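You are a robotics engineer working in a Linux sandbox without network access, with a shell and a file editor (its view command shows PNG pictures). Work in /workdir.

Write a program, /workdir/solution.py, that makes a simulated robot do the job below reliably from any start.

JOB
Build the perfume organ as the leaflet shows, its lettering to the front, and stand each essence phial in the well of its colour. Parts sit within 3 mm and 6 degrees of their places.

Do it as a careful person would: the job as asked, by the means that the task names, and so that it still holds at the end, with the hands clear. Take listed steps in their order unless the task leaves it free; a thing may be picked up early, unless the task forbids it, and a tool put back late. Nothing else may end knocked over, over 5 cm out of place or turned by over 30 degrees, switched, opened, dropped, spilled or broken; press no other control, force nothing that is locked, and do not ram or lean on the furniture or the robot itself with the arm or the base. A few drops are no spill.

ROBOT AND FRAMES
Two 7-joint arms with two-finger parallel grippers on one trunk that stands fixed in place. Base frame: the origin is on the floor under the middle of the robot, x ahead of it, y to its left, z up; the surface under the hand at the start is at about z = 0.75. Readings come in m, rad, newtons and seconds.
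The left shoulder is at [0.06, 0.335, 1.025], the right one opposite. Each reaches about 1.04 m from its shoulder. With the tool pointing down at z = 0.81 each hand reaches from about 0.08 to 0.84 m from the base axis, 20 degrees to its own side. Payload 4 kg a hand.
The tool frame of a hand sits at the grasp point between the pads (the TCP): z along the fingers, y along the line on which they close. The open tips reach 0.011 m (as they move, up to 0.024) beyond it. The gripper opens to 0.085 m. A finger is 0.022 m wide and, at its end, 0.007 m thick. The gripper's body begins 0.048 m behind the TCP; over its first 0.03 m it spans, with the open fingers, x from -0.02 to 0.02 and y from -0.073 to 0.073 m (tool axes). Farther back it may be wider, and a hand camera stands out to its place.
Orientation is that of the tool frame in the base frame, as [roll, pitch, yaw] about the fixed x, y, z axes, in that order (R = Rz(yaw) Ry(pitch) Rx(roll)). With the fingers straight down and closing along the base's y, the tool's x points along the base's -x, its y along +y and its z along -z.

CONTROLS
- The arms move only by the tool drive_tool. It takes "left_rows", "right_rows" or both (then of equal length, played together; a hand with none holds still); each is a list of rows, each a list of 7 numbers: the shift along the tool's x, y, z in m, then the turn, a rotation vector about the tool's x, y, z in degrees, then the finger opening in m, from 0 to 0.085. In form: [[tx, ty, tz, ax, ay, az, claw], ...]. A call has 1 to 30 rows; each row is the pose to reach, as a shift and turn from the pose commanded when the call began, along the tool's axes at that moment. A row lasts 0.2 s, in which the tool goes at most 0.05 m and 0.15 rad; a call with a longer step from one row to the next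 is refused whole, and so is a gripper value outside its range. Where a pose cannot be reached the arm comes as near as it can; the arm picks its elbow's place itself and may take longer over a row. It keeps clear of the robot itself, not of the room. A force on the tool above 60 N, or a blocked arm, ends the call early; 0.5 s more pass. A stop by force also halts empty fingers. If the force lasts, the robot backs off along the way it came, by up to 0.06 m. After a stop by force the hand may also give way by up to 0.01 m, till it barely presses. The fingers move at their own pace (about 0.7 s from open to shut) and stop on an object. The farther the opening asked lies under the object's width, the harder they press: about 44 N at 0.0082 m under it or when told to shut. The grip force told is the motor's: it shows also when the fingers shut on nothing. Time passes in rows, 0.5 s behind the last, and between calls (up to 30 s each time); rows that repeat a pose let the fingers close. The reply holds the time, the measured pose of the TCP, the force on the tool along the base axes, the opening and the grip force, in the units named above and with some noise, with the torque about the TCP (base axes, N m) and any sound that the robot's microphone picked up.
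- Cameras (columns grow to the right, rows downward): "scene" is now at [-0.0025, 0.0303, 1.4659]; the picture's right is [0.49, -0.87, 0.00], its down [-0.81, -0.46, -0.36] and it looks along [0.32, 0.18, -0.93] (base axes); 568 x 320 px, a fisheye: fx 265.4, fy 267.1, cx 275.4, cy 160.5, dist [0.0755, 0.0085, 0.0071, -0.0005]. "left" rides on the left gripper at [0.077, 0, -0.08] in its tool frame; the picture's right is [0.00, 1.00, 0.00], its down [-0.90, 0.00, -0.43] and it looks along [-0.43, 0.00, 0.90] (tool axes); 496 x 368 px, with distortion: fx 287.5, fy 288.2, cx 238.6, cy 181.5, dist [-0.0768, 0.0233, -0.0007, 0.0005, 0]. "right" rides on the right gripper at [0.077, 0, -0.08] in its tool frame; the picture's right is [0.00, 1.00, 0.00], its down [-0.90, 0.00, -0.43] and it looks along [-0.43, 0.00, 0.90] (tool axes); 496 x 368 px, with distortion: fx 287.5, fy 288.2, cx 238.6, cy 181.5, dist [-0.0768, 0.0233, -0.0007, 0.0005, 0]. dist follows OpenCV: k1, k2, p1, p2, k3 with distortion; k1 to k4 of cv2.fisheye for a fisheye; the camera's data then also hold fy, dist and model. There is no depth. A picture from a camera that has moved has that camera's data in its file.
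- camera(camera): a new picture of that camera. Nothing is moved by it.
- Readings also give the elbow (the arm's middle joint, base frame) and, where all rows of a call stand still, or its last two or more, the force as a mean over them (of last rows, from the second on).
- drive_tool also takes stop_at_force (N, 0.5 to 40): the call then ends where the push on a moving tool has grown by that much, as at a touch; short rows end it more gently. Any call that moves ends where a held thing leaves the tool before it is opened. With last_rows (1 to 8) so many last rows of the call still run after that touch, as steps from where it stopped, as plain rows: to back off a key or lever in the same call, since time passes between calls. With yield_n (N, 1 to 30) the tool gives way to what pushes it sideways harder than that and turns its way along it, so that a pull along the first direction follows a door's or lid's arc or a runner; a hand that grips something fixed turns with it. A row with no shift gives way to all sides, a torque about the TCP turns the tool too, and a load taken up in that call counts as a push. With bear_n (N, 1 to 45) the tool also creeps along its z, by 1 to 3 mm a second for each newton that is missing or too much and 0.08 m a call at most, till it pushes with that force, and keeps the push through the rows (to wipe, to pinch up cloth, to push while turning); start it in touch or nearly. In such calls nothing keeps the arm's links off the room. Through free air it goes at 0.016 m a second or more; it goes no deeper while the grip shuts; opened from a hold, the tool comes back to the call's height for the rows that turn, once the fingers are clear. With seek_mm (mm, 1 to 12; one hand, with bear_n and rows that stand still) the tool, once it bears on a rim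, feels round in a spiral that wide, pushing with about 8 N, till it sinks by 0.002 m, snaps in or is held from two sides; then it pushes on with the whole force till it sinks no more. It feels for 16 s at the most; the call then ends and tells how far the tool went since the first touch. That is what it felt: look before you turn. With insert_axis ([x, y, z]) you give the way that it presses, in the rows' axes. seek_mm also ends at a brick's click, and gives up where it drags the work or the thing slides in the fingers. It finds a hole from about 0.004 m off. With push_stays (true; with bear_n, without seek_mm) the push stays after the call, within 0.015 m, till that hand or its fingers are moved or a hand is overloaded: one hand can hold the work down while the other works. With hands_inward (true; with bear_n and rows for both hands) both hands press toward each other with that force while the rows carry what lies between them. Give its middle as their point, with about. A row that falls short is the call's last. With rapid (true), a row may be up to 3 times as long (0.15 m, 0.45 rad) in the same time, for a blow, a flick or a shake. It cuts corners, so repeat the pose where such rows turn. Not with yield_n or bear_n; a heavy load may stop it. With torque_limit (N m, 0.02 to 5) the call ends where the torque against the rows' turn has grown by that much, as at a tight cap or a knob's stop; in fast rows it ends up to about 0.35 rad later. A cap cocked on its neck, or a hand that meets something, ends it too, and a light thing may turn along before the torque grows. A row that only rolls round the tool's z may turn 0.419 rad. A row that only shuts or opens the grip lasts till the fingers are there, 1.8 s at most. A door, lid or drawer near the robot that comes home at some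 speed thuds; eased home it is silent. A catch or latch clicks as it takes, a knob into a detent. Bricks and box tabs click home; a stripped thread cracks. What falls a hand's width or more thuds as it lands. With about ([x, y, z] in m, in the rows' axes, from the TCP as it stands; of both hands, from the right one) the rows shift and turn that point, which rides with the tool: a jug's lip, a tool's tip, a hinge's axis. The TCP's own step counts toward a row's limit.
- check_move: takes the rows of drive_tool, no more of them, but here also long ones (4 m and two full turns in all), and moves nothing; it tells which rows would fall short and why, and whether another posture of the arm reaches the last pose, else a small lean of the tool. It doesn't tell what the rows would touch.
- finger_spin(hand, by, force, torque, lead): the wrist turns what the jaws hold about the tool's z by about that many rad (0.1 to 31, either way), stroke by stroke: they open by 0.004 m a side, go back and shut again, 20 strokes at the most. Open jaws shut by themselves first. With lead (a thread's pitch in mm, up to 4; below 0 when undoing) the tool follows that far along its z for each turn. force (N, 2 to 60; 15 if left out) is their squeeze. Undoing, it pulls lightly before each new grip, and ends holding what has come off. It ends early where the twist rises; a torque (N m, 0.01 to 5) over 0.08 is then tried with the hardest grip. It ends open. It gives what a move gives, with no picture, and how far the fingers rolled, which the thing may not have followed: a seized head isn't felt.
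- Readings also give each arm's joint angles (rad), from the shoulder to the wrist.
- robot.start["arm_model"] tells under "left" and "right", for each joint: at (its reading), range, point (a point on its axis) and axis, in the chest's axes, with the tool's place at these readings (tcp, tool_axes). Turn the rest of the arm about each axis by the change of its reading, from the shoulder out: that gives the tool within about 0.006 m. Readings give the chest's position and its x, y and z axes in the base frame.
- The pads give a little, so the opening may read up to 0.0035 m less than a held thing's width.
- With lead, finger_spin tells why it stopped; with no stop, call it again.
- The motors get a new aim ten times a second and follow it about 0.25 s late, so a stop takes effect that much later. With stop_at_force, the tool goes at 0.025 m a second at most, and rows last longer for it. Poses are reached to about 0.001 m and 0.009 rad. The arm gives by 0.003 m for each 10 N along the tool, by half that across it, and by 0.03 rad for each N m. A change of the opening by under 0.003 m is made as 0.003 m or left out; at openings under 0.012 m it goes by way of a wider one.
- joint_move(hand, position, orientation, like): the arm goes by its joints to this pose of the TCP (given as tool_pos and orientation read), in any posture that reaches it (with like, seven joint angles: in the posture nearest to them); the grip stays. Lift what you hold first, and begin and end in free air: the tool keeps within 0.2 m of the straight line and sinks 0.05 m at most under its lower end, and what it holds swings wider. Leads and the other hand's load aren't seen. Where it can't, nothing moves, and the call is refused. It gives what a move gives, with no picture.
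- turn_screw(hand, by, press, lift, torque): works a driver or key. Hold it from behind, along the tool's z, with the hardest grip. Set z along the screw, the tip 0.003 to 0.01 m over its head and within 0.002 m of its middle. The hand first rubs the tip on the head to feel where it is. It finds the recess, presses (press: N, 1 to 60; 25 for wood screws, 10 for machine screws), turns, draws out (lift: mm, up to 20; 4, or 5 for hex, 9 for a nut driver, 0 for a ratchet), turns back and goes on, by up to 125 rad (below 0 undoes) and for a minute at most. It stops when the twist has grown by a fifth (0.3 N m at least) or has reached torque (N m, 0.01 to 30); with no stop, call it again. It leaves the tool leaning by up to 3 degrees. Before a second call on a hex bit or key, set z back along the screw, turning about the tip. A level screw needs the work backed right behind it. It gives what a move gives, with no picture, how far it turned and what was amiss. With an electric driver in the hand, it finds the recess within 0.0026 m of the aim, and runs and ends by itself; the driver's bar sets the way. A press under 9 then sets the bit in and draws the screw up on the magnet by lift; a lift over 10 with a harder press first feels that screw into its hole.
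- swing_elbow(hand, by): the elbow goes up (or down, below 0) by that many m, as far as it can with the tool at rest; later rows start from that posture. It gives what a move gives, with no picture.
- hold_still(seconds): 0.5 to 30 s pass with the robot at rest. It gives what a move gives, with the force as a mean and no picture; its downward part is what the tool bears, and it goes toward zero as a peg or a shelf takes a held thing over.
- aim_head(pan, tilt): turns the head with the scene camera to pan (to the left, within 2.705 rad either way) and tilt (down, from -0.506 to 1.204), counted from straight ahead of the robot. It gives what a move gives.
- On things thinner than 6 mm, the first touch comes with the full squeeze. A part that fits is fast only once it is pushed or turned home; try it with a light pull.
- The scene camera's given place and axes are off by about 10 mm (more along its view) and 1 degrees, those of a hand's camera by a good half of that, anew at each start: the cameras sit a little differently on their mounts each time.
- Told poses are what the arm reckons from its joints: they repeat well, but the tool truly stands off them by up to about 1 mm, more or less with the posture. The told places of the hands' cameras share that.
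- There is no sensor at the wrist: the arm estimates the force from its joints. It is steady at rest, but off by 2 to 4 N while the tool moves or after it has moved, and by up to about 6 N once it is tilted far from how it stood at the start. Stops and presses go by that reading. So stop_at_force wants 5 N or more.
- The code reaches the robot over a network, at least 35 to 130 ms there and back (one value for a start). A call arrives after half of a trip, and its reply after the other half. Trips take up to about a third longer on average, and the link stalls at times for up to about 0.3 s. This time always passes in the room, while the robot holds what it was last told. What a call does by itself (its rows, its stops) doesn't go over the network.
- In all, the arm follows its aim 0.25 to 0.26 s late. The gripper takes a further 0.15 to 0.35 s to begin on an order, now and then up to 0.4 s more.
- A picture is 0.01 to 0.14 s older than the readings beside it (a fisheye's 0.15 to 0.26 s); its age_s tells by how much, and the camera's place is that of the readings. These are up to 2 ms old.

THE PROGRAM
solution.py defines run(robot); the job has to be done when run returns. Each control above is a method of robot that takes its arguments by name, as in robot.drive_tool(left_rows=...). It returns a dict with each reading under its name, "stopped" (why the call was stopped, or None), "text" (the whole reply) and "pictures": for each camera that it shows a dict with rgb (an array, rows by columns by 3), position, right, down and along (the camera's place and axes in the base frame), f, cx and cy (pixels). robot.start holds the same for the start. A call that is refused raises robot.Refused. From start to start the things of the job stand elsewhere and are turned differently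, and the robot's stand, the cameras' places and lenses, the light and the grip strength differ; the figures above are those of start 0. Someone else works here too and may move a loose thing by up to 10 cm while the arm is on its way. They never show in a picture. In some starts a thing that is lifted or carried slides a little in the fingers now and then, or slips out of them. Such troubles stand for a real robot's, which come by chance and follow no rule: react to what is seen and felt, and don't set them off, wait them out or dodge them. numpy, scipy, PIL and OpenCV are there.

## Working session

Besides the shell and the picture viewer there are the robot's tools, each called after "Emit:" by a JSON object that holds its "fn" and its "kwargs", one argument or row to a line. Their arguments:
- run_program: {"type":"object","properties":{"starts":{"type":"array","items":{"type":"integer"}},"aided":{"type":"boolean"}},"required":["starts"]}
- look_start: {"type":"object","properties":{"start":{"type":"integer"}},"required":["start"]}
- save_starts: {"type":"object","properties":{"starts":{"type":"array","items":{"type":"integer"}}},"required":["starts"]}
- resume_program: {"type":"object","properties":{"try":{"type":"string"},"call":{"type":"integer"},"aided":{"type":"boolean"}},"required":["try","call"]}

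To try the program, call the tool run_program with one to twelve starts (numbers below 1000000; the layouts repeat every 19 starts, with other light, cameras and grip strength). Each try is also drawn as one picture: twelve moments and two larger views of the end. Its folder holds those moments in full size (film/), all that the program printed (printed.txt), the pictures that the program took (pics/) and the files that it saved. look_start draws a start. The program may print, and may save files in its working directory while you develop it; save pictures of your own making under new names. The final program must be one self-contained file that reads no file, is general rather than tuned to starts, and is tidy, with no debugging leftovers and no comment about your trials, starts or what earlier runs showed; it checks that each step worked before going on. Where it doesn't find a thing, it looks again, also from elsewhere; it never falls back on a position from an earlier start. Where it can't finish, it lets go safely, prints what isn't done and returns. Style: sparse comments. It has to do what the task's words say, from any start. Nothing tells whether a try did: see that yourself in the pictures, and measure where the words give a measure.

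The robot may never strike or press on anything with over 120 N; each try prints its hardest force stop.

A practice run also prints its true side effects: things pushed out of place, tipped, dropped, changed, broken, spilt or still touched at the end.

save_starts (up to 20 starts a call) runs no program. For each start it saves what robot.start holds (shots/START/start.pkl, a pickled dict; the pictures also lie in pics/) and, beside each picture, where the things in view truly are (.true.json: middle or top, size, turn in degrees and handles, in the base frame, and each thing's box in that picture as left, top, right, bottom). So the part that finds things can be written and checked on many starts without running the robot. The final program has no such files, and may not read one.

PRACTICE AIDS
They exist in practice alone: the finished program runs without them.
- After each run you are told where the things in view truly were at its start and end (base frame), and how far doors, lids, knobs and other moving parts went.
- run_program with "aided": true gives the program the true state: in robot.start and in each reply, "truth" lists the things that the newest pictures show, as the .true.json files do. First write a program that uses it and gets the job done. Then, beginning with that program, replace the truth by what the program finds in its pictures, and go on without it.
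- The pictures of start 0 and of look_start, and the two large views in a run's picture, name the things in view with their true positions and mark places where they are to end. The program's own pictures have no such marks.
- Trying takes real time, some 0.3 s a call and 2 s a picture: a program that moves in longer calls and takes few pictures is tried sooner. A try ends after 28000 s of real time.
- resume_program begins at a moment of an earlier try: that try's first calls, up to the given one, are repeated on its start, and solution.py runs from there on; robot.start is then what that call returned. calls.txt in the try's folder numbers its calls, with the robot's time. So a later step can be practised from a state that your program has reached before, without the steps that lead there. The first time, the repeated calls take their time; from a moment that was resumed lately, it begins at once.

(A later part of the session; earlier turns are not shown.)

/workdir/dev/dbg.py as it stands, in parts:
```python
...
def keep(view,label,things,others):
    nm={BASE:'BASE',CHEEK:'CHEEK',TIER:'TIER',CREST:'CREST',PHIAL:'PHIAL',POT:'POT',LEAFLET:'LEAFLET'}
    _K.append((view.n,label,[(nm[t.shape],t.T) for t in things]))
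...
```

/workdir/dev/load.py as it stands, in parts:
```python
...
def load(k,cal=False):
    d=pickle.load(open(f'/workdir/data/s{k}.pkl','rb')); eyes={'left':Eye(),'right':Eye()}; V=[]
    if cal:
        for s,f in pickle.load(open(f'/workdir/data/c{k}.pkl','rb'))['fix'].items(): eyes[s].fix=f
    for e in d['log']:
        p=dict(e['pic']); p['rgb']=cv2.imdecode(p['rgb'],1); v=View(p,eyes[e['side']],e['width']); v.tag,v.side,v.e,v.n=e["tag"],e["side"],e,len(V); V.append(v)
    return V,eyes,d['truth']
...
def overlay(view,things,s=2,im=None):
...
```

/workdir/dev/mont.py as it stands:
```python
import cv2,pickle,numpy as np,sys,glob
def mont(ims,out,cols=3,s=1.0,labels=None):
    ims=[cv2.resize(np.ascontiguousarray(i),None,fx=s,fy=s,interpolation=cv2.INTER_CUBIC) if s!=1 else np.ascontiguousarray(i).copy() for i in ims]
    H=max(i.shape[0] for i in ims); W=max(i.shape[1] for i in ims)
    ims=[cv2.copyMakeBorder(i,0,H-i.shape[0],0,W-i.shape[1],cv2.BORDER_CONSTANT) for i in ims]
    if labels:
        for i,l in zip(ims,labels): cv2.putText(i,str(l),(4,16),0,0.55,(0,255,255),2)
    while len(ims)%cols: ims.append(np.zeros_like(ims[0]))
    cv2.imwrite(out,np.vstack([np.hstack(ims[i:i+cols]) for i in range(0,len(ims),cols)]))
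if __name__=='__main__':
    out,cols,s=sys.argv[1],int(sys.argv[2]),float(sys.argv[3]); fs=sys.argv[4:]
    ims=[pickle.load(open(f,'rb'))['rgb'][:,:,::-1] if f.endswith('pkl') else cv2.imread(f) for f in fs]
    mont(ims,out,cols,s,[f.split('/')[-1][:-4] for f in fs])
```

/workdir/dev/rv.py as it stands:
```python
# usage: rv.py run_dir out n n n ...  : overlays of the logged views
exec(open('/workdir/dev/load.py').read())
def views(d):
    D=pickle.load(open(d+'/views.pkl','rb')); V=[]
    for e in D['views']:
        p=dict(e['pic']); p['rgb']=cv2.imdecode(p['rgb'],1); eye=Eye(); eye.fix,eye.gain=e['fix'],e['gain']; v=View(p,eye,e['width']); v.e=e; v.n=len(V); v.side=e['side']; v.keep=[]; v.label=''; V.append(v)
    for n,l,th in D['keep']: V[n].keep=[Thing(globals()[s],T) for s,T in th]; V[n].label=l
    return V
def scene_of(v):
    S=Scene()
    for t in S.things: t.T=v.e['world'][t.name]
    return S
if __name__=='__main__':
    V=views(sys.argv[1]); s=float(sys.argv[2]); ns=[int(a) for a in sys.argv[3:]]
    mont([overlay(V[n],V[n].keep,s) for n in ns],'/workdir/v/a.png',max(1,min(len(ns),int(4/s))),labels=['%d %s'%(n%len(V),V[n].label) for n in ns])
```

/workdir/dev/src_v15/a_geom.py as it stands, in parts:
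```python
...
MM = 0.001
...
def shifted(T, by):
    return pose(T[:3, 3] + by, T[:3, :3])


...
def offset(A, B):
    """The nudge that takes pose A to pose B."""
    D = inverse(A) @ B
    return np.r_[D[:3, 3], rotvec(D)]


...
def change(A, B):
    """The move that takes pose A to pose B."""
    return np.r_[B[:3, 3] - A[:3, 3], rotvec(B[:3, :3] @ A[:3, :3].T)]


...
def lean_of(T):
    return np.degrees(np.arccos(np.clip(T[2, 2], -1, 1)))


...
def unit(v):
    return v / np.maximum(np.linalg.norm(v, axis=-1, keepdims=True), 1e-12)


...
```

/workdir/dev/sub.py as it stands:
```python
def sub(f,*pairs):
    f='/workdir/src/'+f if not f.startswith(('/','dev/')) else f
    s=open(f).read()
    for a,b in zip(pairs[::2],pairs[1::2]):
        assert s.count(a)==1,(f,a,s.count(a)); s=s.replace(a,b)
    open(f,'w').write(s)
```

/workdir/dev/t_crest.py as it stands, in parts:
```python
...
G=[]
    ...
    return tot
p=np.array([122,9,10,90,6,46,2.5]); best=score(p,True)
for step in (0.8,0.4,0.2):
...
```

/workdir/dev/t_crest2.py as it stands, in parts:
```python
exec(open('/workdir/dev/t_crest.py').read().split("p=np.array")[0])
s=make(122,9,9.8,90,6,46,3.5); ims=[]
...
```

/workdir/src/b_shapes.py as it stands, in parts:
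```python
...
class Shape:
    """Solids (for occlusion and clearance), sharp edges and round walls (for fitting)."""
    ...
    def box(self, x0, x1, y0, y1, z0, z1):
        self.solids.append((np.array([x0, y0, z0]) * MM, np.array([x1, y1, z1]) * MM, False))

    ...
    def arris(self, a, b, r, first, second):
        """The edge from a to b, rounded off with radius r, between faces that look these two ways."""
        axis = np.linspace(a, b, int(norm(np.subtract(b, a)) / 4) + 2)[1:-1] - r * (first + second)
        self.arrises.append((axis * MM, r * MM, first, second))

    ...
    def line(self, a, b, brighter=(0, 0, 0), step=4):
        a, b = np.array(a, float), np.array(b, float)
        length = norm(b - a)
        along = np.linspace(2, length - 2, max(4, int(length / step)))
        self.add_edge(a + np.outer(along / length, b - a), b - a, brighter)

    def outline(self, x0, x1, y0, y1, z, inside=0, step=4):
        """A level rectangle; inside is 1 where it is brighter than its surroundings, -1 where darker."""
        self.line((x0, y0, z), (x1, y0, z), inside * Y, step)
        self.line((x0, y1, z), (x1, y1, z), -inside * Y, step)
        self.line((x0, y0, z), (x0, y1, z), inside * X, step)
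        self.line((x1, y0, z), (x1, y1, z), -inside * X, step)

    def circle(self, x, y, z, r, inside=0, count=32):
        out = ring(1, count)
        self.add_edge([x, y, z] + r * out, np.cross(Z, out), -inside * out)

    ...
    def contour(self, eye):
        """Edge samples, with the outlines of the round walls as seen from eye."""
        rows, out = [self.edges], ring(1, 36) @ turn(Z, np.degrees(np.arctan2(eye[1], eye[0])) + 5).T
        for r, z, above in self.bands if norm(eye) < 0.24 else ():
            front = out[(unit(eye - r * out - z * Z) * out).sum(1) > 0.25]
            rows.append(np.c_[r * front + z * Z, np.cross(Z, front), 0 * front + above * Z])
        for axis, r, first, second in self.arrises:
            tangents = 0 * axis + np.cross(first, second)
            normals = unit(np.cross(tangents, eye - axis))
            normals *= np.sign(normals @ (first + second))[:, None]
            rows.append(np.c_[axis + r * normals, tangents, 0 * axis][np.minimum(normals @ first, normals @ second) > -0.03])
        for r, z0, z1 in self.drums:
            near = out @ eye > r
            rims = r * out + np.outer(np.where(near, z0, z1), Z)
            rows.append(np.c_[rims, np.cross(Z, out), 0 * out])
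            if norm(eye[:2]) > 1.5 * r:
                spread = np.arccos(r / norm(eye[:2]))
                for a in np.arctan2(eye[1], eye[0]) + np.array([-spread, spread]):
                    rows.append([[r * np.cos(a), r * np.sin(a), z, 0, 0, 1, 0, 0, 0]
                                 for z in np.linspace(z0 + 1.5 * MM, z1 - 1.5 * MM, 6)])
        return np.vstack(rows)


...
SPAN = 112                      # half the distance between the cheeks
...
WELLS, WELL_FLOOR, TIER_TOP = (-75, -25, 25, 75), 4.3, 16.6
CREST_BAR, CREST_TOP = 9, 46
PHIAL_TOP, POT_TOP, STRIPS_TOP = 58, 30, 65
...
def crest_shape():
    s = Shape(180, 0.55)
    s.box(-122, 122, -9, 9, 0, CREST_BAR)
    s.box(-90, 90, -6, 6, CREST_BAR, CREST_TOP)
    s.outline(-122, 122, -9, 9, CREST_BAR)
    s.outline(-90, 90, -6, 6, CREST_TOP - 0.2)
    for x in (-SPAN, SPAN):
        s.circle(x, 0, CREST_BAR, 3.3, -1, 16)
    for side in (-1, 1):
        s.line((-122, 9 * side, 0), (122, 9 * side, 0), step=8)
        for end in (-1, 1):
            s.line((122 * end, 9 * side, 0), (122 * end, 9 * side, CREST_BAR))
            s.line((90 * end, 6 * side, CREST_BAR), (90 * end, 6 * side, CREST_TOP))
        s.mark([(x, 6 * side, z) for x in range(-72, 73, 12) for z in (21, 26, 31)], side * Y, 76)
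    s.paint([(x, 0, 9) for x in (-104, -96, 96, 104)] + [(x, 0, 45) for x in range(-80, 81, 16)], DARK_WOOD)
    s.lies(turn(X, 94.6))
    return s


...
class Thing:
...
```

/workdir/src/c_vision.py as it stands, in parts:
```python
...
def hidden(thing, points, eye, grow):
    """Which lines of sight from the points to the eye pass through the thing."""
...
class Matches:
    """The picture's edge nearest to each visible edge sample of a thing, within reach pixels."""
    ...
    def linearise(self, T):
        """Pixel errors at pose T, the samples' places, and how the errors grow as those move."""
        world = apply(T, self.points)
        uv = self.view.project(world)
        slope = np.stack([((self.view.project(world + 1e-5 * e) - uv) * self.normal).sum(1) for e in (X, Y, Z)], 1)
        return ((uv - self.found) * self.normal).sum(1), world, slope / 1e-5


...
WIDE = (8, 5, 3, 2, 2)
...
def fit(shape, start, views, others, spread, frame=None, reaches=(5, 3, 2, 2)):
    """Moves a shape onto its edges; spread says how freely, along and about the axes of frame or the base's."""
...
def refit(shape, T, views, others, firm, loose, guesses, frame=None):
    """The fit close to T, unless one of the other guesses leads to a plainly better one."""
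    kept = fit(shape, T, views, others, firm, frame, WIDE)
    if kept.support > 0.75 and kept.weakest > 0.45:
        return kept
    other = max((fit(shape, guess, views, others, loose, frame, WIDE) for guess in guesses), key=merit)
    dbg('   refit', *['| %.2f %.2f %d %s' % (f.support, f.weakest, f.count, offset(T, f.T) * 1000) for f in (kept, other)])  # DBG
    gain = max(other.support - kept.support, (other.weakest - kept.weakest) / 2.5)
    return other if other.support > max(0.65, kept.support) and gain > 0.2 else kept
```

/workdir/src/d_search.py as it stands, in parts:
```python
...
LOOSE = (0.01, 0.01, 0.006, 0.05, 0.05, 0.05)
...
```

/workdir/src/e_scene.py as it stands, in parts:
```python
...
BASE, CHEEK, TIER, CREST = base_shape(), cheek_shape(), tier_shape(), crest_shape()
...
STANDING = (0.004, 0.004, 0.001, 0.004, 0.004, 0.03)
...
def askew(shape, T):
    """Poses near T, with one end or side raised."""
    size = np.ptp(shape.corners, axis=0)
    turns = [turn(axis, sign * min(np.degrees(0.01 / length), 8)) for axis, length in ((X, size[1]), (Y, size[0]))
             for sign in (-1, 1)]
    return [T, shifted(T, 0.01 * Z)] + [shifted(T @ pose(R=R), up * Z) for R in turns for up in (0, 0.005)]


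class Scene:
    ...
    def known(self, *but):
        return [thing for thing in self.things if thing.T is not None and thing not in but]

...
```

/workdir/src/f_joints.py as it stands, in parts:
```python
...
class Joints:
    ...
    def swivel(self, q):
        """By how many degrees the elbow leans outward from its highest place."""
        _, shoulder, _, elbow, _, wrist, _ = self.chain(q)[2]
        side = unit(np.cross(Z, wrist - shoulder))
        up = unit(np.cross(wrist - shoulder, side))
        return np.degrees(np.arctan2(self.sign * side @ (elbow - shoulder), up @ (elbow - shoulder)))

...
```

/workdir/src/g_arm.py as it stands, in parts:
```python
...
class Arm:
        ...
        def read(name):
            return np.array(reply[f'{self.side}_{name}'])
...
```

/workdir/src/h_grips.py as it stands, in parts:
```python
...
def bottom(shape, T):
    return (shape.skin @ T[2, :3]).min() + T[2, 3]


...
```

View /workdir/v/a.png

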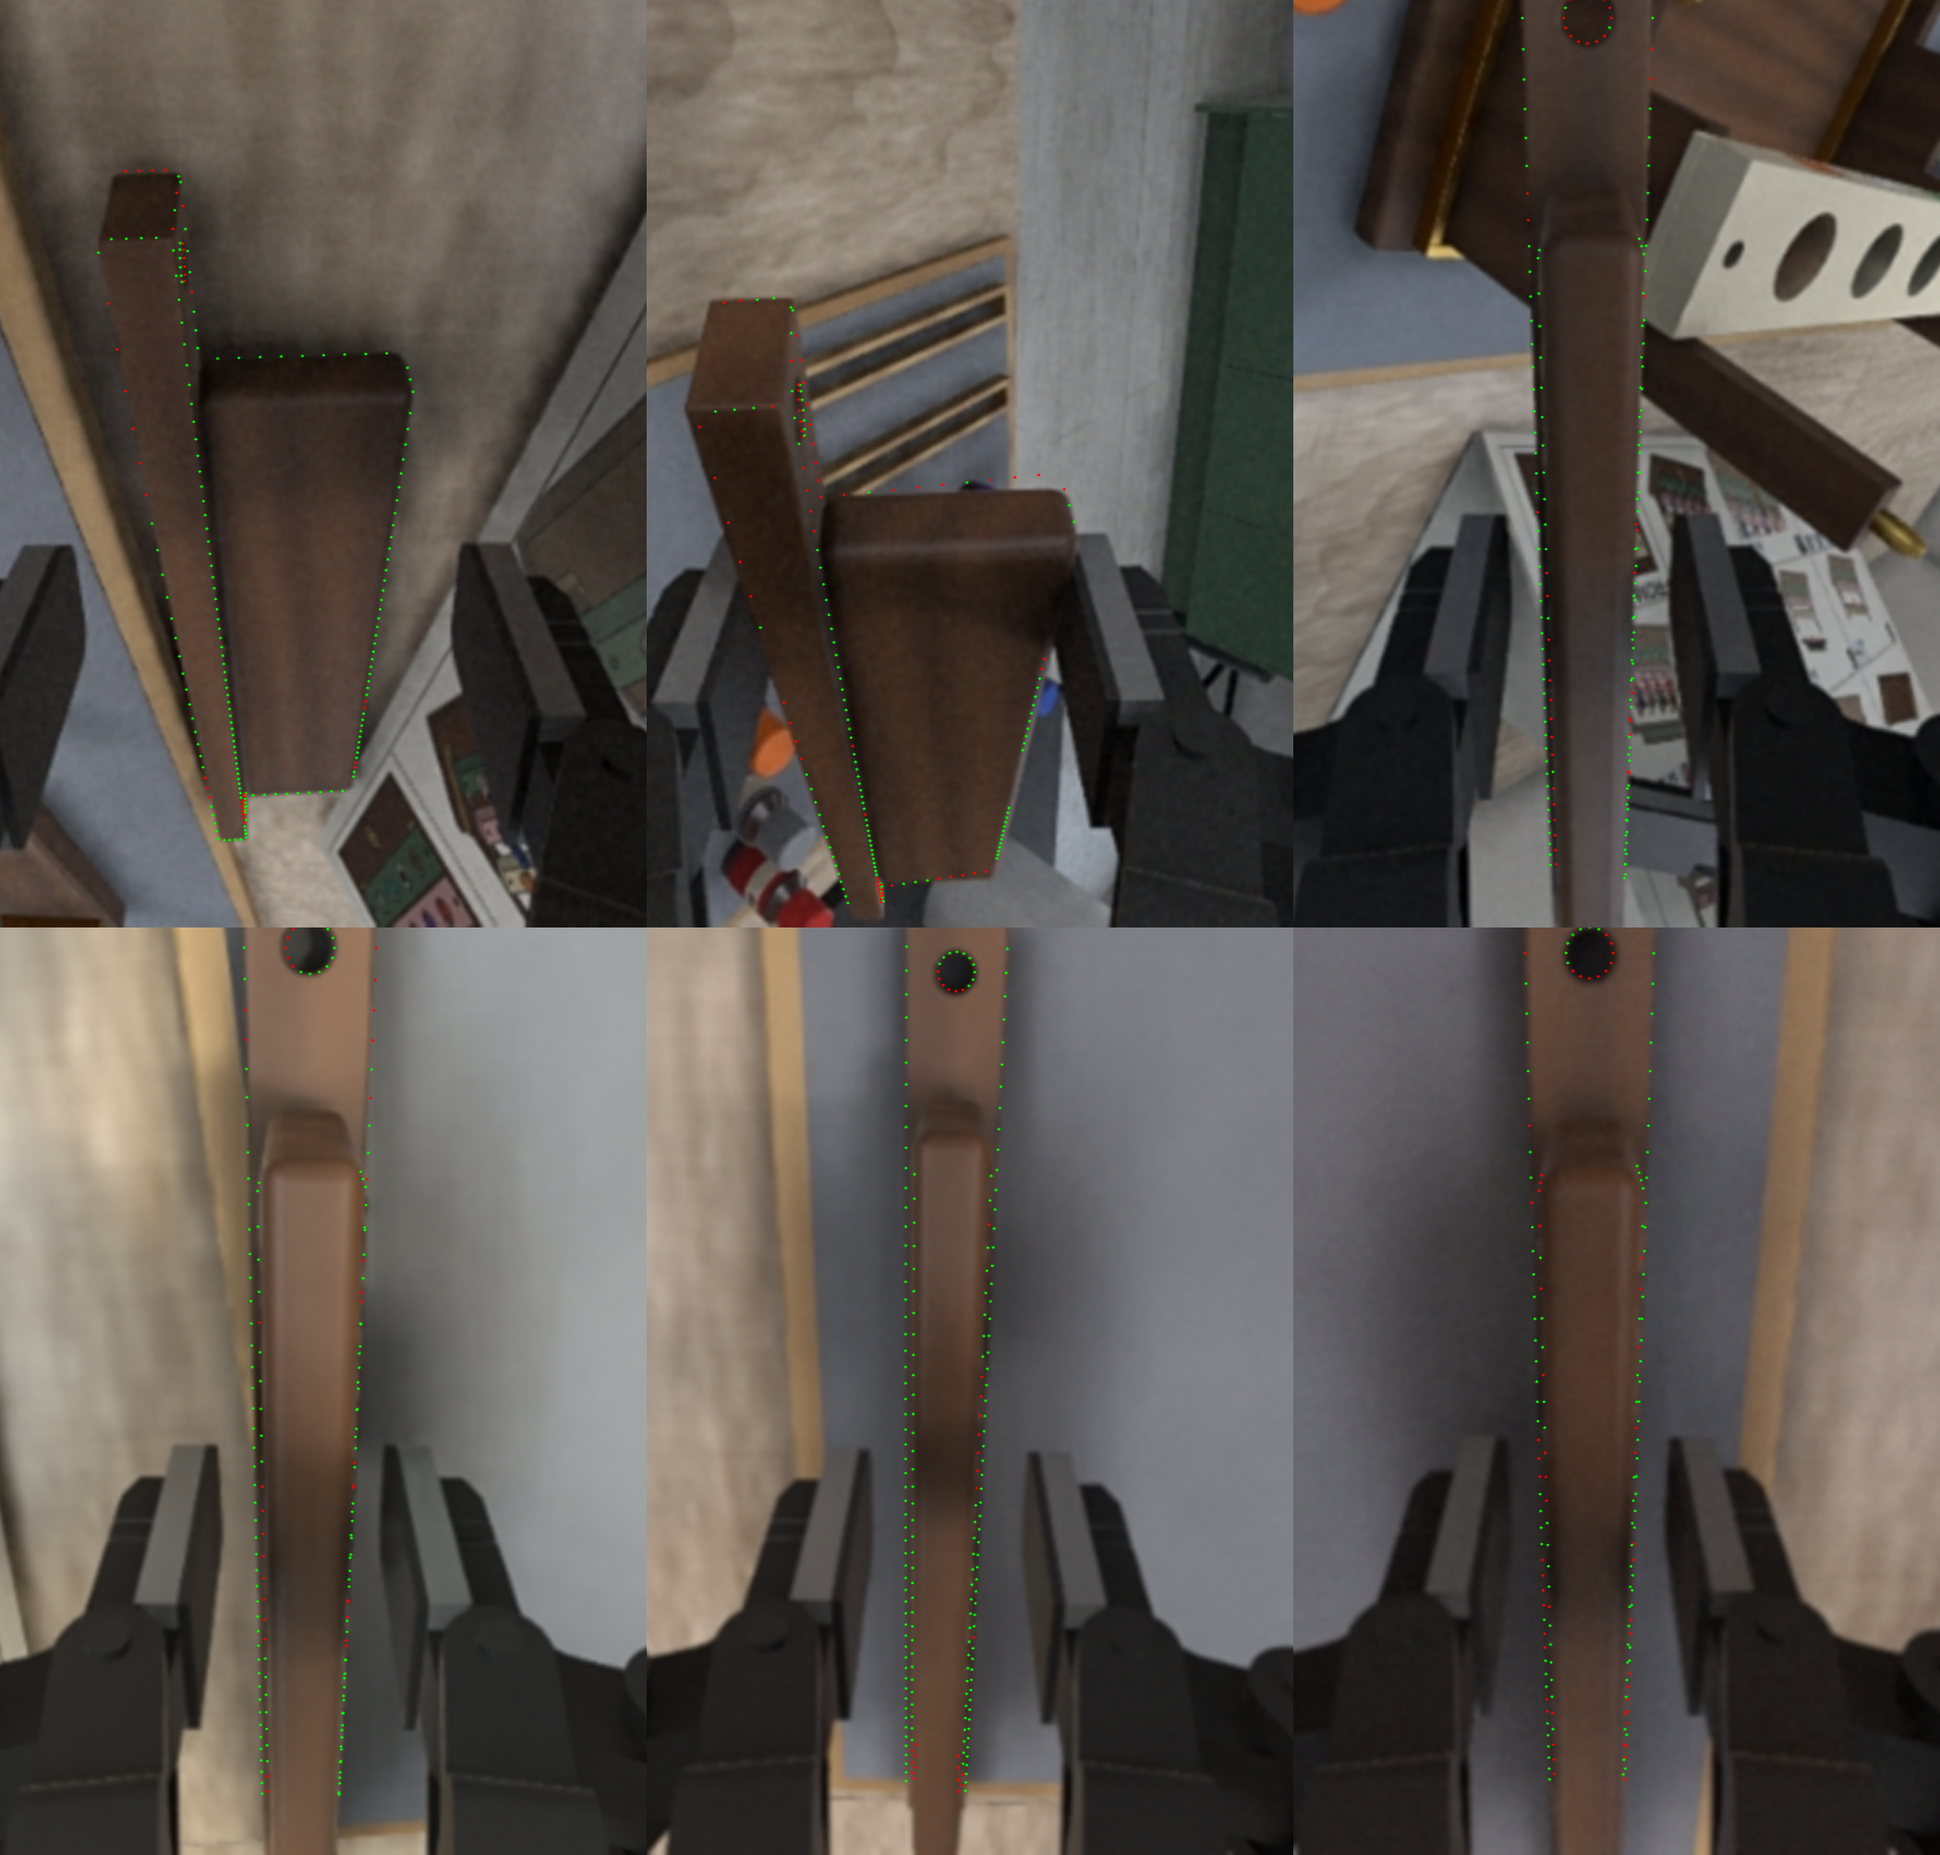

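```bash
cd /workdir && python3 - <<'E'
exec(open('/workdir/dev/sub.py').read())
sub('b_shapes.py',
"CREST_BAR, CREST_TOP = 9, 46","CREST_BAR, CREST_TOP = 9.8, 46",
"""    s.box(-90, 90, -6, 6, CREST_BAR, CREST_TOP)
    s.outline(-122, 122, -9, 9, CREST_BAR)
    s.outline(-90, 90, -6, 6, CREST_TOP - 0.2)
    for x in (-SPAN, SPAN):
        s.circle(x, 0, CREST_BAR, 3.3, -1, 16)
    for side in (-1, 1):
        s.line((-122, 9 * side, 0), (122, 9 * side, 0), step=8)
        for end in (-1, 1):
            s.line((122 * end, 9 * side, 0), (122 * end, 9 * side, CREST_BAR))
            s.line((90 * end, 6 * side, CREST_BAR), (90 * end, 6 * side, CREST_TOP))
""","""    s.box(-89, 89, -5, 5, CREST_BAR, CREST_TOP - 1)
    s.outline(-122, 122, -9, 9, CREST_BAR)
    for side in (-1, 1):
        s.circle(SPAN * side, 0, CREST_BAR, 3.3, -1, 24)
        s.line((-122, 9 * side, 0), (122, 9 * side, 0), step=8)
        s.arris((-87, 6 * side, CREST_TOP), (87, 6 * side, CREST_TOP), 3.5, side * Y, Z)
        s.arris((90 * side, -6, CREST_TOP), (90 * side, 6, CREST_TOP), 3.5, side * X, Z)
        for end in (-1, 1):
            s.line((122 * end, 9 * side, 0), (122 * end, 9 * side, CREST_BAR))
            s.arris((90 * end, 6 * side, CREST_BAR), (90 * end, 6 * side, CREST_TOP), 3.5, side * Y, end * X)
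""")
E
cat > dev/t_crest3.py <<'E'
exec(open('/workdir/dev/t_crest.py').read().split("p=np.array")[0])
vs,T,o=G[0]; f=fit(CREST,T,vs,o,LOOSE); f=fit(CREST,f.T,vs,o,LOOSE); print(f.T[:3,3]*1000,lean_of(f.T),f.support, bottom(CREST,f.T))
for v in vs:
    g=fit(CREST,f.T,[v],o,STANDING,None,WIDE); print(v.n,'%.2f %.2f'%(g.support,g.weakest),g.count,change(f.T,g.T)*1000)
for vs,T,o in G[3:]:
    f=fit(CREST,T,vs,o,LOOSE); print(f.T[:3,3]*1000,'%.2f'%lean_of(f.T),'%.2f'%f.support,*[change(f.T,fit(CREST,f.T,[v],o,STANDING,None,WIDE).T)[:3]*1000 for v in vs])
E
python3 dev/t_crest3.py; cat dev/t_search.py
```

```text
[543.37 178.31 759.39] 94.37672268548566 0.8406056 0.7496019799627885
122 0.91 0.99 190 [ 0.16  0.45 -0.67  0.19 -1.01  1.38]
123 0.88 0.99 174 [ 0.06  0.68 -0.57 -0.22  2.2   0.27]
124 0.93 0.93 186 [-0.25  0.15 -0.2  -0.15 -0.8   2.16]
125 0.89 0.97 196 [-0.13  0.25  0.04 -0.66 -0.45  0.97]
126 0.87 0.92 267 [-0.03  0.51 -0.16 -0.86 -0.35  0.08]
127 0.83 0.82 185 [-0.24  0.05 -0.17 -0.03  0.3  -0.11]
128 0.81 0.77 191 [-0.32 -0.06 -0.18 -0.96  0.27 -0.37]
129 0.88 0.97 197 [ 0.17 -0.23  0.07  0.67 -0.64  0.44]
130 0.86 0.98 157 [-0.15  0.63 -0.51 -0.7  -0.27 -0.43]
131 0.91 1.00 150 [-0.21  0.4  -0.15 -1.12  2.45  0.93]
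132 0.94 0.92 187 [ 0.03  0.09 -0.25 -0.17 -0.76  1.12]
133 0.86 0.96 197 [-0.28  0.33 -0.06 -0.51 -0.54  0.88]
134 0.84 0.94 268 [-0.12  0.92 -0.59 -1.01  0.06 -0.66]
135 0.86 0.87 186 [-0.12  0.2  -0.29  0.22  0.42 -0.44]
136 0.79 0.81 194 [-0.18 -0.25 -0.29 -0.71  0.22 -0.04]
137 0.92 0.98 197 [ 0.02 -0.23  0.02  0.78 -0.76  0.43]
138 0.82 1.00 225 [ 0.18 -0.74 -0.29 -1.28  0.4   1.71]
139 0.86 0.97 223 [ 0.15 -0.66 -0.32 -1.3  -0.42  1.07]
140 0.90 0.93 189 [ 0.1  -0.61 -0.21 -1.21 -0.83  0.85]
[544.74 369.61 762.83] 1.01 0.67 [ 0.18 -0.02  0.21] [-0.    0.08  0.03] [-0.14 -0.02 -0.58]
[619.74 390.16 760.64] 0.28 0.83 [ 0.31 -0.5  -0.47] [ 0.01 -0.02 -0.96] [-0.03  0.48 -1.  ]
[619.38 289.9  758.39] 0.40 0.76 [ 0.14 -0.11 -0.01] [-0.13  0.18  0.43] [-0.12 -0.01  0.2 ]
[537.26 292.23 758.44] 0.73 0.82 [ 0.04 -0.27  0.4 ] [-0.15 -0.1  -0.35] [0.15 0.23 0.34]
[550.92 282.88 758.9 ] 0.48 0.71 [0.05 0.23 0.02] [0.01 0.05 0.85] [-0.22 -0.07 -0.27]
exec(open('dev/load.py').read())
for k in [int(a) for a in sys.argv[1:]] or STARTS:
    V,eyes,tr,c=loadn(k); views=[v for v in V if v.tag!='close']
    S=Scene(); S.base.T=c['base']['right']; t0=time.time(); S.search(views)
    o=[]
    for p in S.known():
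        m=[t for t in tr.values() if t['name'].split()[0]==p.name.split()[0] and t['name'].split()[-1]==p.name.split()[-1] or 'cheek' in t['name'] and 'cheek' in p.name]
        if m:
            e=min(norm(np.array(t['centre'][:2])-p.middle[:2]) for t in m); dy=wrap(yaw_of(p.T)-m[0]['yaw']) if p.shape.period else 0
            if e>.003 or abs(dy)>2: o.append('%s e%.0f dy%.0f'%(p.name,e*1000,dy))
    print(k,'%.0fs'%(time.time()-t0),'missing',[p.name for p in S.missing()],'bad',o,flush=True)
    pickle.dump({p.name:p.T for p in S.things},open(f'data/w{k}.pkl','wb'))
```

```bash
cd /workdir && grep -n -A14 -E "^crest" runs/016_start21/log.txt | cut -c1-130; grep "found crest" runs/016_start21/log.txt; python3 dev/t_search.py
```

```text
97:crest left 1.2 call 164
98-  confirm crest [58] 0.78 0.65 252 hue 6.0 [ 0.7  0.7  0.2 -0.3  1.7  0.7]
99-   refit | 0.66 0.55 226 [ 0.2 -0.2  1.2 -3.8 -1.1 -0.3] | 0.81 0.69 223 [  0.2  -0.3   4.7 -12.4 -17.4   0.1]
100-  confirm crest [59] 0.66 0.55 226 hue 6.0 [-0.2 -0.2  1.2 -0.8  3.9 -0.3]
101-   refit | 0.62 0.48 172 [ 0.2 -0.2  0.3 -5.3  2.2  1.3] | 0.84 0.75 168 [ -0.1  -0.4   3.4 -18.5  19.7   0.2]
102-  confirm crest [60] 0.84 0.75 168 hue 6.0 [-0.4  0.2  3.4 21.2 16.7 -0. ]
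103- grip 12.1 [-0.9 -0.8  0.5]
104- hand 61 0.79 0.55 90 [ 1.2 -0.2  0.1 -0.9  1.2  0.3]
105- seat 1.00 48 [ 1.1  0.4 -0.   0.  -0.  -0.3]
106- hand 62 0.82 0.53 90 [ 0.1 -0.   0.1 -0.7 -0.5  0.3]
107- seat 1.00 46 [ 0.2 -0.   0.   0.   0.   0. ]
108- in [-0.3 -0.5  3.9  0.1  6.8  1.4] [ 0.6 -0.4  1.8] stopped in row 17 
109-   refit | 0.65 0.65 237 [ 0.3 -0.7 -0.5  9.2  0.1  3.5] | 0.92 0.85 269 [  0.   -0.2  -0.1  35.6 -36.7   4.1]
110-  confirm crest [63] 0.92 0.85 269 hue 6.0 [ -0.2  -0.   -0.1 -35.9 -36.5   4.1]
111-yellow phial right 2.3 call 186
--
319:crest left 1.2 call 488
320-  confirm crest [148] 0.95 0.75 274 hue 6.0 [  1.1  -0.1   1.9   3.  -10.1  -8.7]
321-    nb purple phial 148 0.83 64
322-    nb pink phial 148 0.83 64
323-  confirm crest [149] 0.91 0.45 215 hue 6.0 [-0.  -0.1  0.   2.  -6.5  0.4]
324-  confirm crest [150] 0.80 0.52 161 hue 6.0 [-0.   0.3  0.2  0.1 10.1  0.1]
325- grip 12.1 [0.1 0.7 2.7]
326-   refit | 0.68 0.47 88 [ 0.1 -0.1  0.2 -0.2  1.4 -0.1] | 0.73 0.64 90 [  0.   -0.1   0.2  -0.9 -10.4  -0.1]
327- hand 151 0.68 0.47 88 [ 0.2  0.1 -0.1 -0.2 -1.4  0.1]
328- seat 0.90 10 [ 1.1  0.2 -0.1  0.  -0.  -0.2]
329-   refit | 0.72 0.61 88 [-0.   0.   0.3  0.   1.6  0.3] | 0.76 0.48 94 [  0.1   0.2  10.4  -1.4 109.3  -0.9]
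330- hand 152 0.72 0.61 88 [ 0.1 -0.  -0.3  0.  -1.6 -0.3]
331- seat 1.00 8 [ 0.8 -0.3 -0.1  0.  -0.   0.3]
332- in [ 0.5 -0.2 -0.5 -0.7 -5.3  1.2] [ 0.2 -0.4  4.8] None
333-  confirm crest [153] 0.78 0.50 264 hue 6.0 [ -0.2   0.2   0.3  -0.3 -11.1  -2.2]
  found crest 0.77 hue 0.2 lean 0 [544.4 369.1 758.6]
19 63s missing [] bad []
22 61s missing [] bad []
30 54s missing [] bad []
39 57s missing [] bad []
40 73s missing ['cream tier'] bad []
42 85s missing [] bad []
44 56s missing [] bad []
46 56s missing [] bad []
47 52s missing [] bad []
Still running in the background as job /tmp/bash_jobs.1000/57354ee85380 (pid 5610).
```

```bash
cd /workdir && cat > dev/t_crest4.py <<'E'
exec(open('/workdir/dev/rv.py').read().split("if __name__")[0])
V=views('runs/016_start21'); ims=[]
for ns in ([58],[59],[60],[63],[148],[149],[150],[153]):
    v=V[ns[0]]; S=scene_of(v); c=[p for p in S.parts if p.name=='crest'][0]
    T=scene_of(V[58]).things[7].T if v.n<61 else c.home
    o=S.known(c)
    k=fit(CREST,T,[v],o,STANDING,None,WIDE); g=max((fit(CREST,G,[v],o,LOOSE,None,WIDE) for G in askew(CREST,T)),key=merit)
    print(v.n,*['| %.2f %.2f %d %s'%(f.support,f.weakest,f.count,offset(T,f.T)*1000) for f in (k,g)])
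    if v.n in (60,63,148): ims+= [overlay(v,[Thing(CREST,f.T)],2.5)[:,400:850] for f in (k,g)]
mont(ims,'/workdir/v/a.png',6)
E
python3 dev/t_crest4.py
```

```text
58 | 0.77 0.65 265 [-0.2   0.6   0.09 -0.32 -0.68 -0.04] | 0.89 0.79 241 [ -0.29   0.17   0.82 -43.92 -14.03  -0.46]
59 | 0.70 0.65 242 [-0.23  0.4   0.48  0.94  0.06 -0.  ] | 0.73 0.72 230 [ -0.61   0.33   6.04 -14.44 -15.85   1.86]
60 | 0.78 0.52 183 [-0.38  0.3   1.26 -3.25 -0.43  1.34] | 0.70 0.69 180 [ -0.57  -0.03   4.4  -35.33   1.65  -0.57]
63 | 0.68 0.67 242 [ 0.1  -0.64 -0.57  6.54 -0.62  3.62] | 0.96 0.96 219 [ -0.07  -0.97   0.17 -44.6  -19.61   3.93]
148 | 0.71 0.70 246 [ 0.95  1.8  -0.5   4.76 -0.18 -2.5 ] | 0.92 0.91 265 [  0.88   2.21   0.32  43.54 -15.67  -2.  ]
149 | 0.94 0.94 208 [ 0.93  1.73 -0.53  0.81 -0.34 -2.6 ] | 0.96 0.96 237 [ 0.97  1.65 -1.01 -2.15 -8.16 -2.91]
150 | 0.91 0.91 156 [ 0.91  1.76 -0.86  2.47 -0.03 -2.97] | 0.82 0.81 158 [  0.86   2.03  -0.95  29.8  -11.9   -2.41]
153 | 0.69 0.68 266 [-0.13 -0.18 -0.43  7.67 -0.62 -1.92] | 0.86 0.68 284 [  0.22   0.34   3.17  34.78 -31.01   0.02]
```

View /workdir/v/a.png

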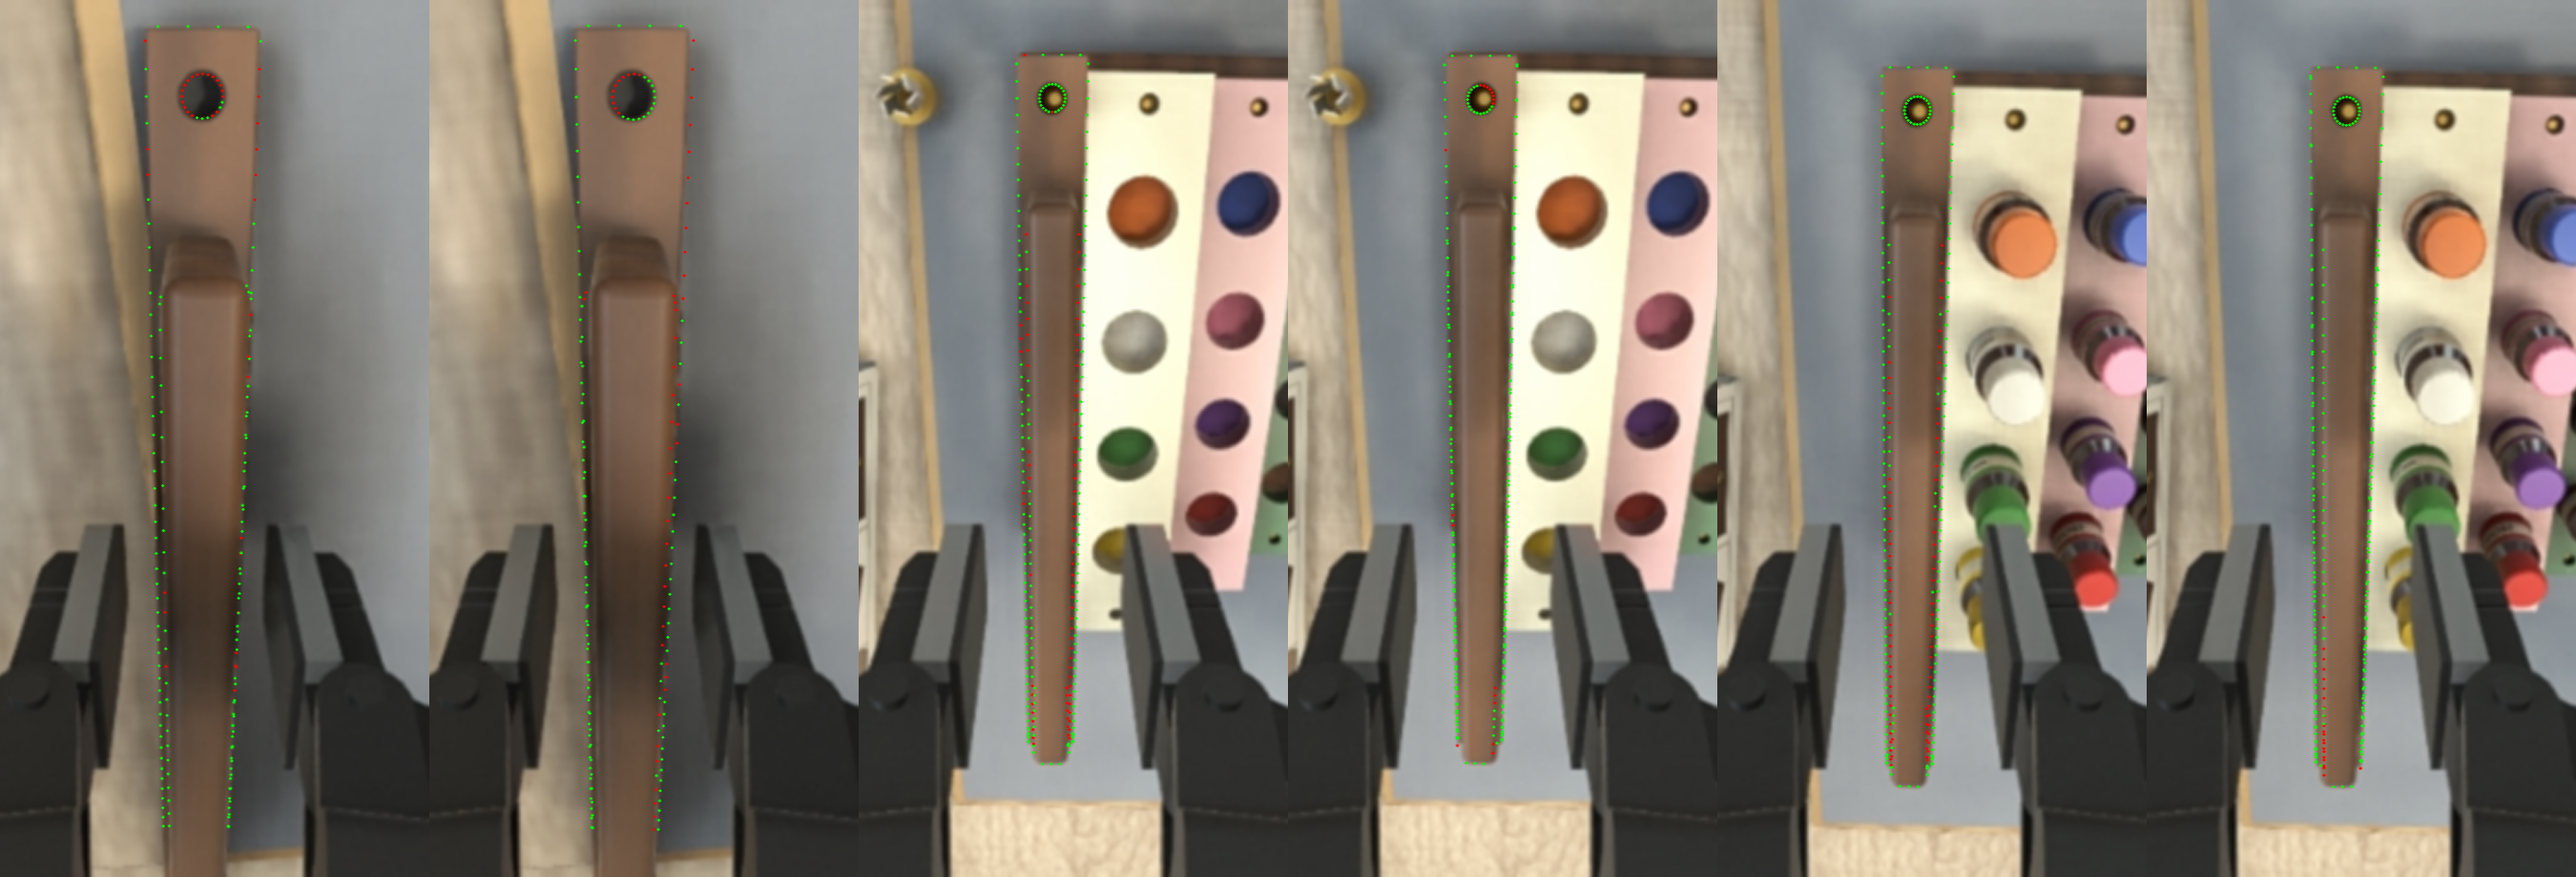

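```bash
cd /workdir && python3 - <<'E'
exec(open('/workdir/dev/sub.py').read())
sub('b_shapes.py',
"""            rows.append(np.c_[axis + r * normals, tangents, 0 * axis][np.minimum(normals @ first, normals @ second) > -0.03])
""","""            points = axis + r * normals
            plain = ~hidden(Thing(self, np.eye(4)), points, 2 * points - eye, -0.3 * MM)      # against the background
            rows.append(np.c_[points, tangents, 0 * axis][plain & (np.minimum(normals @ first, normals @ second) > -0.03)])
""")
E
python3 dev/t_crest4.py; python3 dev/t_crest3.py | tail -8; cat /tmp/bash_jobs.1000/57354ee85380/stdout | tail -7
```

```text
58 | 0.89 0.63 167 [-0.26  0.59  0.03 -0.   -0.53  0.1 ] | 0.92 0.76 234 [ -0.24   1.02   0.76  44.75 -11.98   0.05]
59 | 0.77 0.65 153 [-0.21  0.41  0.22 -0.01  0.05 -0.44] | 0.80 0.46 232 [  0.11   0.3   -2.75 -34.93 -42.76  -3.77]
60 | 0.77 0.47 152 [-0.35  0.31  0.94 -1.02 -0.22  0.73] | 0.83 0.59 151 [-0.49  0.24  2.43 -7.92  3.65  0.46]
63 | 0.98 0.98 141 [-0.05 -0.58 -0.67  0.21 -1.25  4.01] | 0.97 0.97 211 [ -0.06  -0.97   0.29 -43.78 -19.99   4.13]
148 | 1.00 1.00 147 [ 0.92  1.8  -0.51  0.09 -0.44 -2.15] | 1.00 1.00 211 [  0.77   1.46  -0.68 -36.14  -1.7   -2.19]
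149 | 0.98 0.98 193 [ 0.94  1.68 -0.59 -1.91 -0.29 -2.63] | 0.99 0.99 195 [  1.06   1.65  -1.91  -6.78 -10.02  -2.89]
150 | 0.99 0.99 129 [ 0.93  1.76 -1.    1.91  0.06 -2.87] | 0.99 0.99 130 [ 0.98  1.79 -1.58  1.92 -4.44 -3.1 ]
153 | 0.92 0.91 143 [-0.16 -0.16 -0.45 -0.07 -1.09 -0.59] | 0.91 0.71 231 [  0.2    0.29   1.61  37.   -34.82   1.02]
138 0.83 1.00 225 [ 0.18 -0.74 -0.29 -1.28  0.39  1.72]
139 0.86 0.97 223 [ 0.15 -0.66 -0.31 -1.31 -0.42  1.08]
140 0.90 0.93 189 [ 0.1  -0.6  -0.21 -1.21 -0.84  0.85]
[544.88 369.36 759.45] 0.51 0.80 [ 0.14 -0.1  -0.13] [-0.03 -0.    0.11] [-0.13  0.1   0.43]
[619.61 390.11 760.36] 1.01 0.85 [ 0.37 -0.48 -0.48] [-0.04  0.02 -1.04] [-0.01  0.41 -1.21]
[619.29 289.85 758.6 ] 0.14 0.86 [ 0.13 -0.1  -0.09] [-0.12  0.19  0.66] [-0.08 -0.04 -0.2 ]
[537.33 292.22 758.61] 0.92 0.86 [ 0.06 -0.22  0.2 ] [-0.15 -0.1  -0.66] [0.15 0.22 0.52]
[550.91 282.88 758.69] 0.40 0.80 [0.06 0.23 0.11] [0.02 0.07 0.57] [-0.24 -0.04 -0.6 ]
39 57s missing [] bad []
40 73s missing ['cream tier'] bad []
42 85s missing [] bad []
44 56s missing [] bad []
46 56s missing [] bad []
47 52s missing [] bad []
48 66s missing [] bad []
```

```bash
cd /workdir && cat > dev/t_crest5.py <<'E'
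exec(open('/workdir/dev/rv.py').read().split("if __name__")[0])
for run in ('016_start21','016_start24','016_start25','015_start19','015_start20'):
    V=views('runs/'+run); o=[]
    for v in [v for v in V if v.label.startswith('crest')][:5]:
        f=fit(CREST,v.keep[0].T,[v],[],LOOSE); r=[]
        s=Shape(0,0); s.circle(112,0,9.8,3.3,-1,24); s.circle(-112,0,9.8,3.3,-1,24); s.box(-1,1,-1,1,0,1)
        m=Matches(v,Thing(s,f.T),[Thing(CREST,shifted(f.T,-.002*Z))],4); e,w,sl=m.linearise(f.T)
        out=unit((m.points-np.sign(m.points[:,:1])*[.112,0,0])*[1,1,0]); A=np.c_[(sl@f.T[:3,:3])[:,:2],((sl@f.T[:3,:3])*out).sum(1)]
        k=m.weight>.5
        if k.sum()>12: o.append(-np.linalg.lstsq(A[k],e[k],rcond=None)[0]*1000)
    print(run,*o)
E
python3 dev/t_crest5.py
```

```text
016_start21 [-0.03  0.3   0.42] [-0.08  0.29  0.45] [0.09 0.27 0.48] [-0.32 -0.08  0.35] [-0.25  0.33  0.25]
016_start24 [ 0.06 -0.13 -0.01] [ 0.04 -0.09  0.34] [ 0.26 -0.09  0.43] [0.2  0.3  0.34] [-0.17  0.03  0.25]
016_start25 [0.02 0.05 0.32] [0.01 0.07 0.36] [-0.04  0.3   0.41] [ 0.07 -0.29  0.34] [ 0.01 -0.12  0.23]
015_start19 [-0.04  0.02  0.32] [0.29 0.09 0.38] [ 0.22 -0.26  0.29] [-0.28 -0.07  0.31] [-0.13  0.06  0.18]
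015_start20 [0.22 0.11 0.3 ] [0.21 0.16 0.31] [ 0.18 -0.02  0.31] [ 0.08 -0.03  0.27] [-0.27 -0.01  0.01]
```

```bash
cd /workdir && sed -e "s/startswith('crest')\]\[:5\]/endswith('tier')][:6]/; s/CREST/TIER/g; s/9\.8/16.6/g" dev/t_crest5.py > dev/t_x.py && python3 dev/t_x.py
```

```text
016_start21 [ 0.01  0.09 -0.04] [-0.09 -0.03 -0.05] [ 0.04 -0.02 -0.01]
016_start24 [-0.12  0.03 -0.13] [-0.06  0.01 -0.19] [-0.03 -0.04 -0.28]
016_start25 [ 0.11  0.02 -0.21] [-0.   -0.06 -0.17] [ 0.01 -0.04 -0.25]
015_start19 [-0.09  0.01  0.11] [-0.06  0.04  0.13] [-0.07 -0.    0.15]
015_start20 [ 0.   -0.02 -0.28] [ 0.07 -0.13 -0.32] [-0.08  0.02 -0.27]
```

```bash
cd /workdir && grep -n -A28 "def refresh" dev/src_v15/*.py | cut -d- -f3- | cut -c1-140; python3 - <<'E'
import pickle,numpy as np,glob
exec(open('/workdir/dev/load.py').read())
st=pickle.load(open('shots/0/start.pkl','rb')); print(np.array(st['arm_model']['left']['range']).T)
class R: start=st
A={s:Arm(R,s) for s in ('left','right')}
for d in sorted(glob.glob('runs/01[56]_*')):
    D=pickle.load(open(d+'/views.pkl','rb')); sw=np.array([A[e['side']].joints.swivel(e['q']) for e in D['views'] if e['held']]); 
    print(d,np.percentile(sw,[0,5,50,95,100]), sum(c[1]=='joint_move' for c in D['calls']))
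E
```

```text
dev/src_v15/i_moves.py:51:    def refresh(self, arm):
        """Brings the arm into an easy posture, high above the table."""
        x, y = np.clip(arm.goal[:2, 3] * [1, arm.sign], (0.38, 0.05), (0.48, 0.45))
        high = pose([x, y * arm.sign, 1.12], aimed(wrap(yaw_of(arm.goal) + 180)))
        if arm.held:
            high = pose(high[:3, 3], arm.goal[:3, :3])
        way = self.route(arm, high)
        if way is not None:
            arm.drive(way)
            arm.unwind(high)
        return way is not None

    def park(self, arm):
        spot = pose([0.42, 0.56 * arm.sign, 1.12], aimed(180))
        if norm(arm.T[:3, 3] - spot[:3, 3]) > 0.03:
            way = self.route(arm, spot) or (self.refresh(arm) and self.route(arm, spot))
            if not way:
                raise Trouble(f'the {arm.side} arm finds no way aside')
            arm.drive(way)

    def inspect(self, arm, point, distance, headings):
        """Pictures of a point from several sides."""
        views, room = [], Room(self.scene, arm.held)
        for heading in headings:
            for tilt, farther in itertools.product((0, -20, 20, 35), (0, 0.03, 0.07)):
                T = watching(point, distance + farther, aimed(heading * arm.sign, tilt))
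                if arm.strain(T) < 4 and room.leeway(hand_shape(OPEN), T) > 0.025 and self.travel(arm, T):
                    views.append(arm.look())
                    break
[[-3.05 -2.2  -3.05  0.03 -3.05 -2.04 -3.05]
 [ 3.05  2.2   3.05  2.53  3.05  2.04  3.05]]
runs/015_start19 [19.24 27.25 55.72 64.45 67.69] 4
runs/015_start20 [15.68 16.36 19.29 37.42 53.74] 2
runs/015_start21 [24.53 24.56 55.41 59.63 59.8 ] 16
runs/015_start24 [13.62 13.94 39.34 65.72 66.05] 8
runs/016_start21 [-53.7   28.78  59.65  72.01  72.87] 9
runs/016_start23 [39.39 42.35 53.93 59.03 59.15] 10
runs/016_start24 [ 3.71  7.68 45.01 68.55 70.78] 8
runs/016_start25 [25.2  32.11 45.74 65.53 66.83] 6
```

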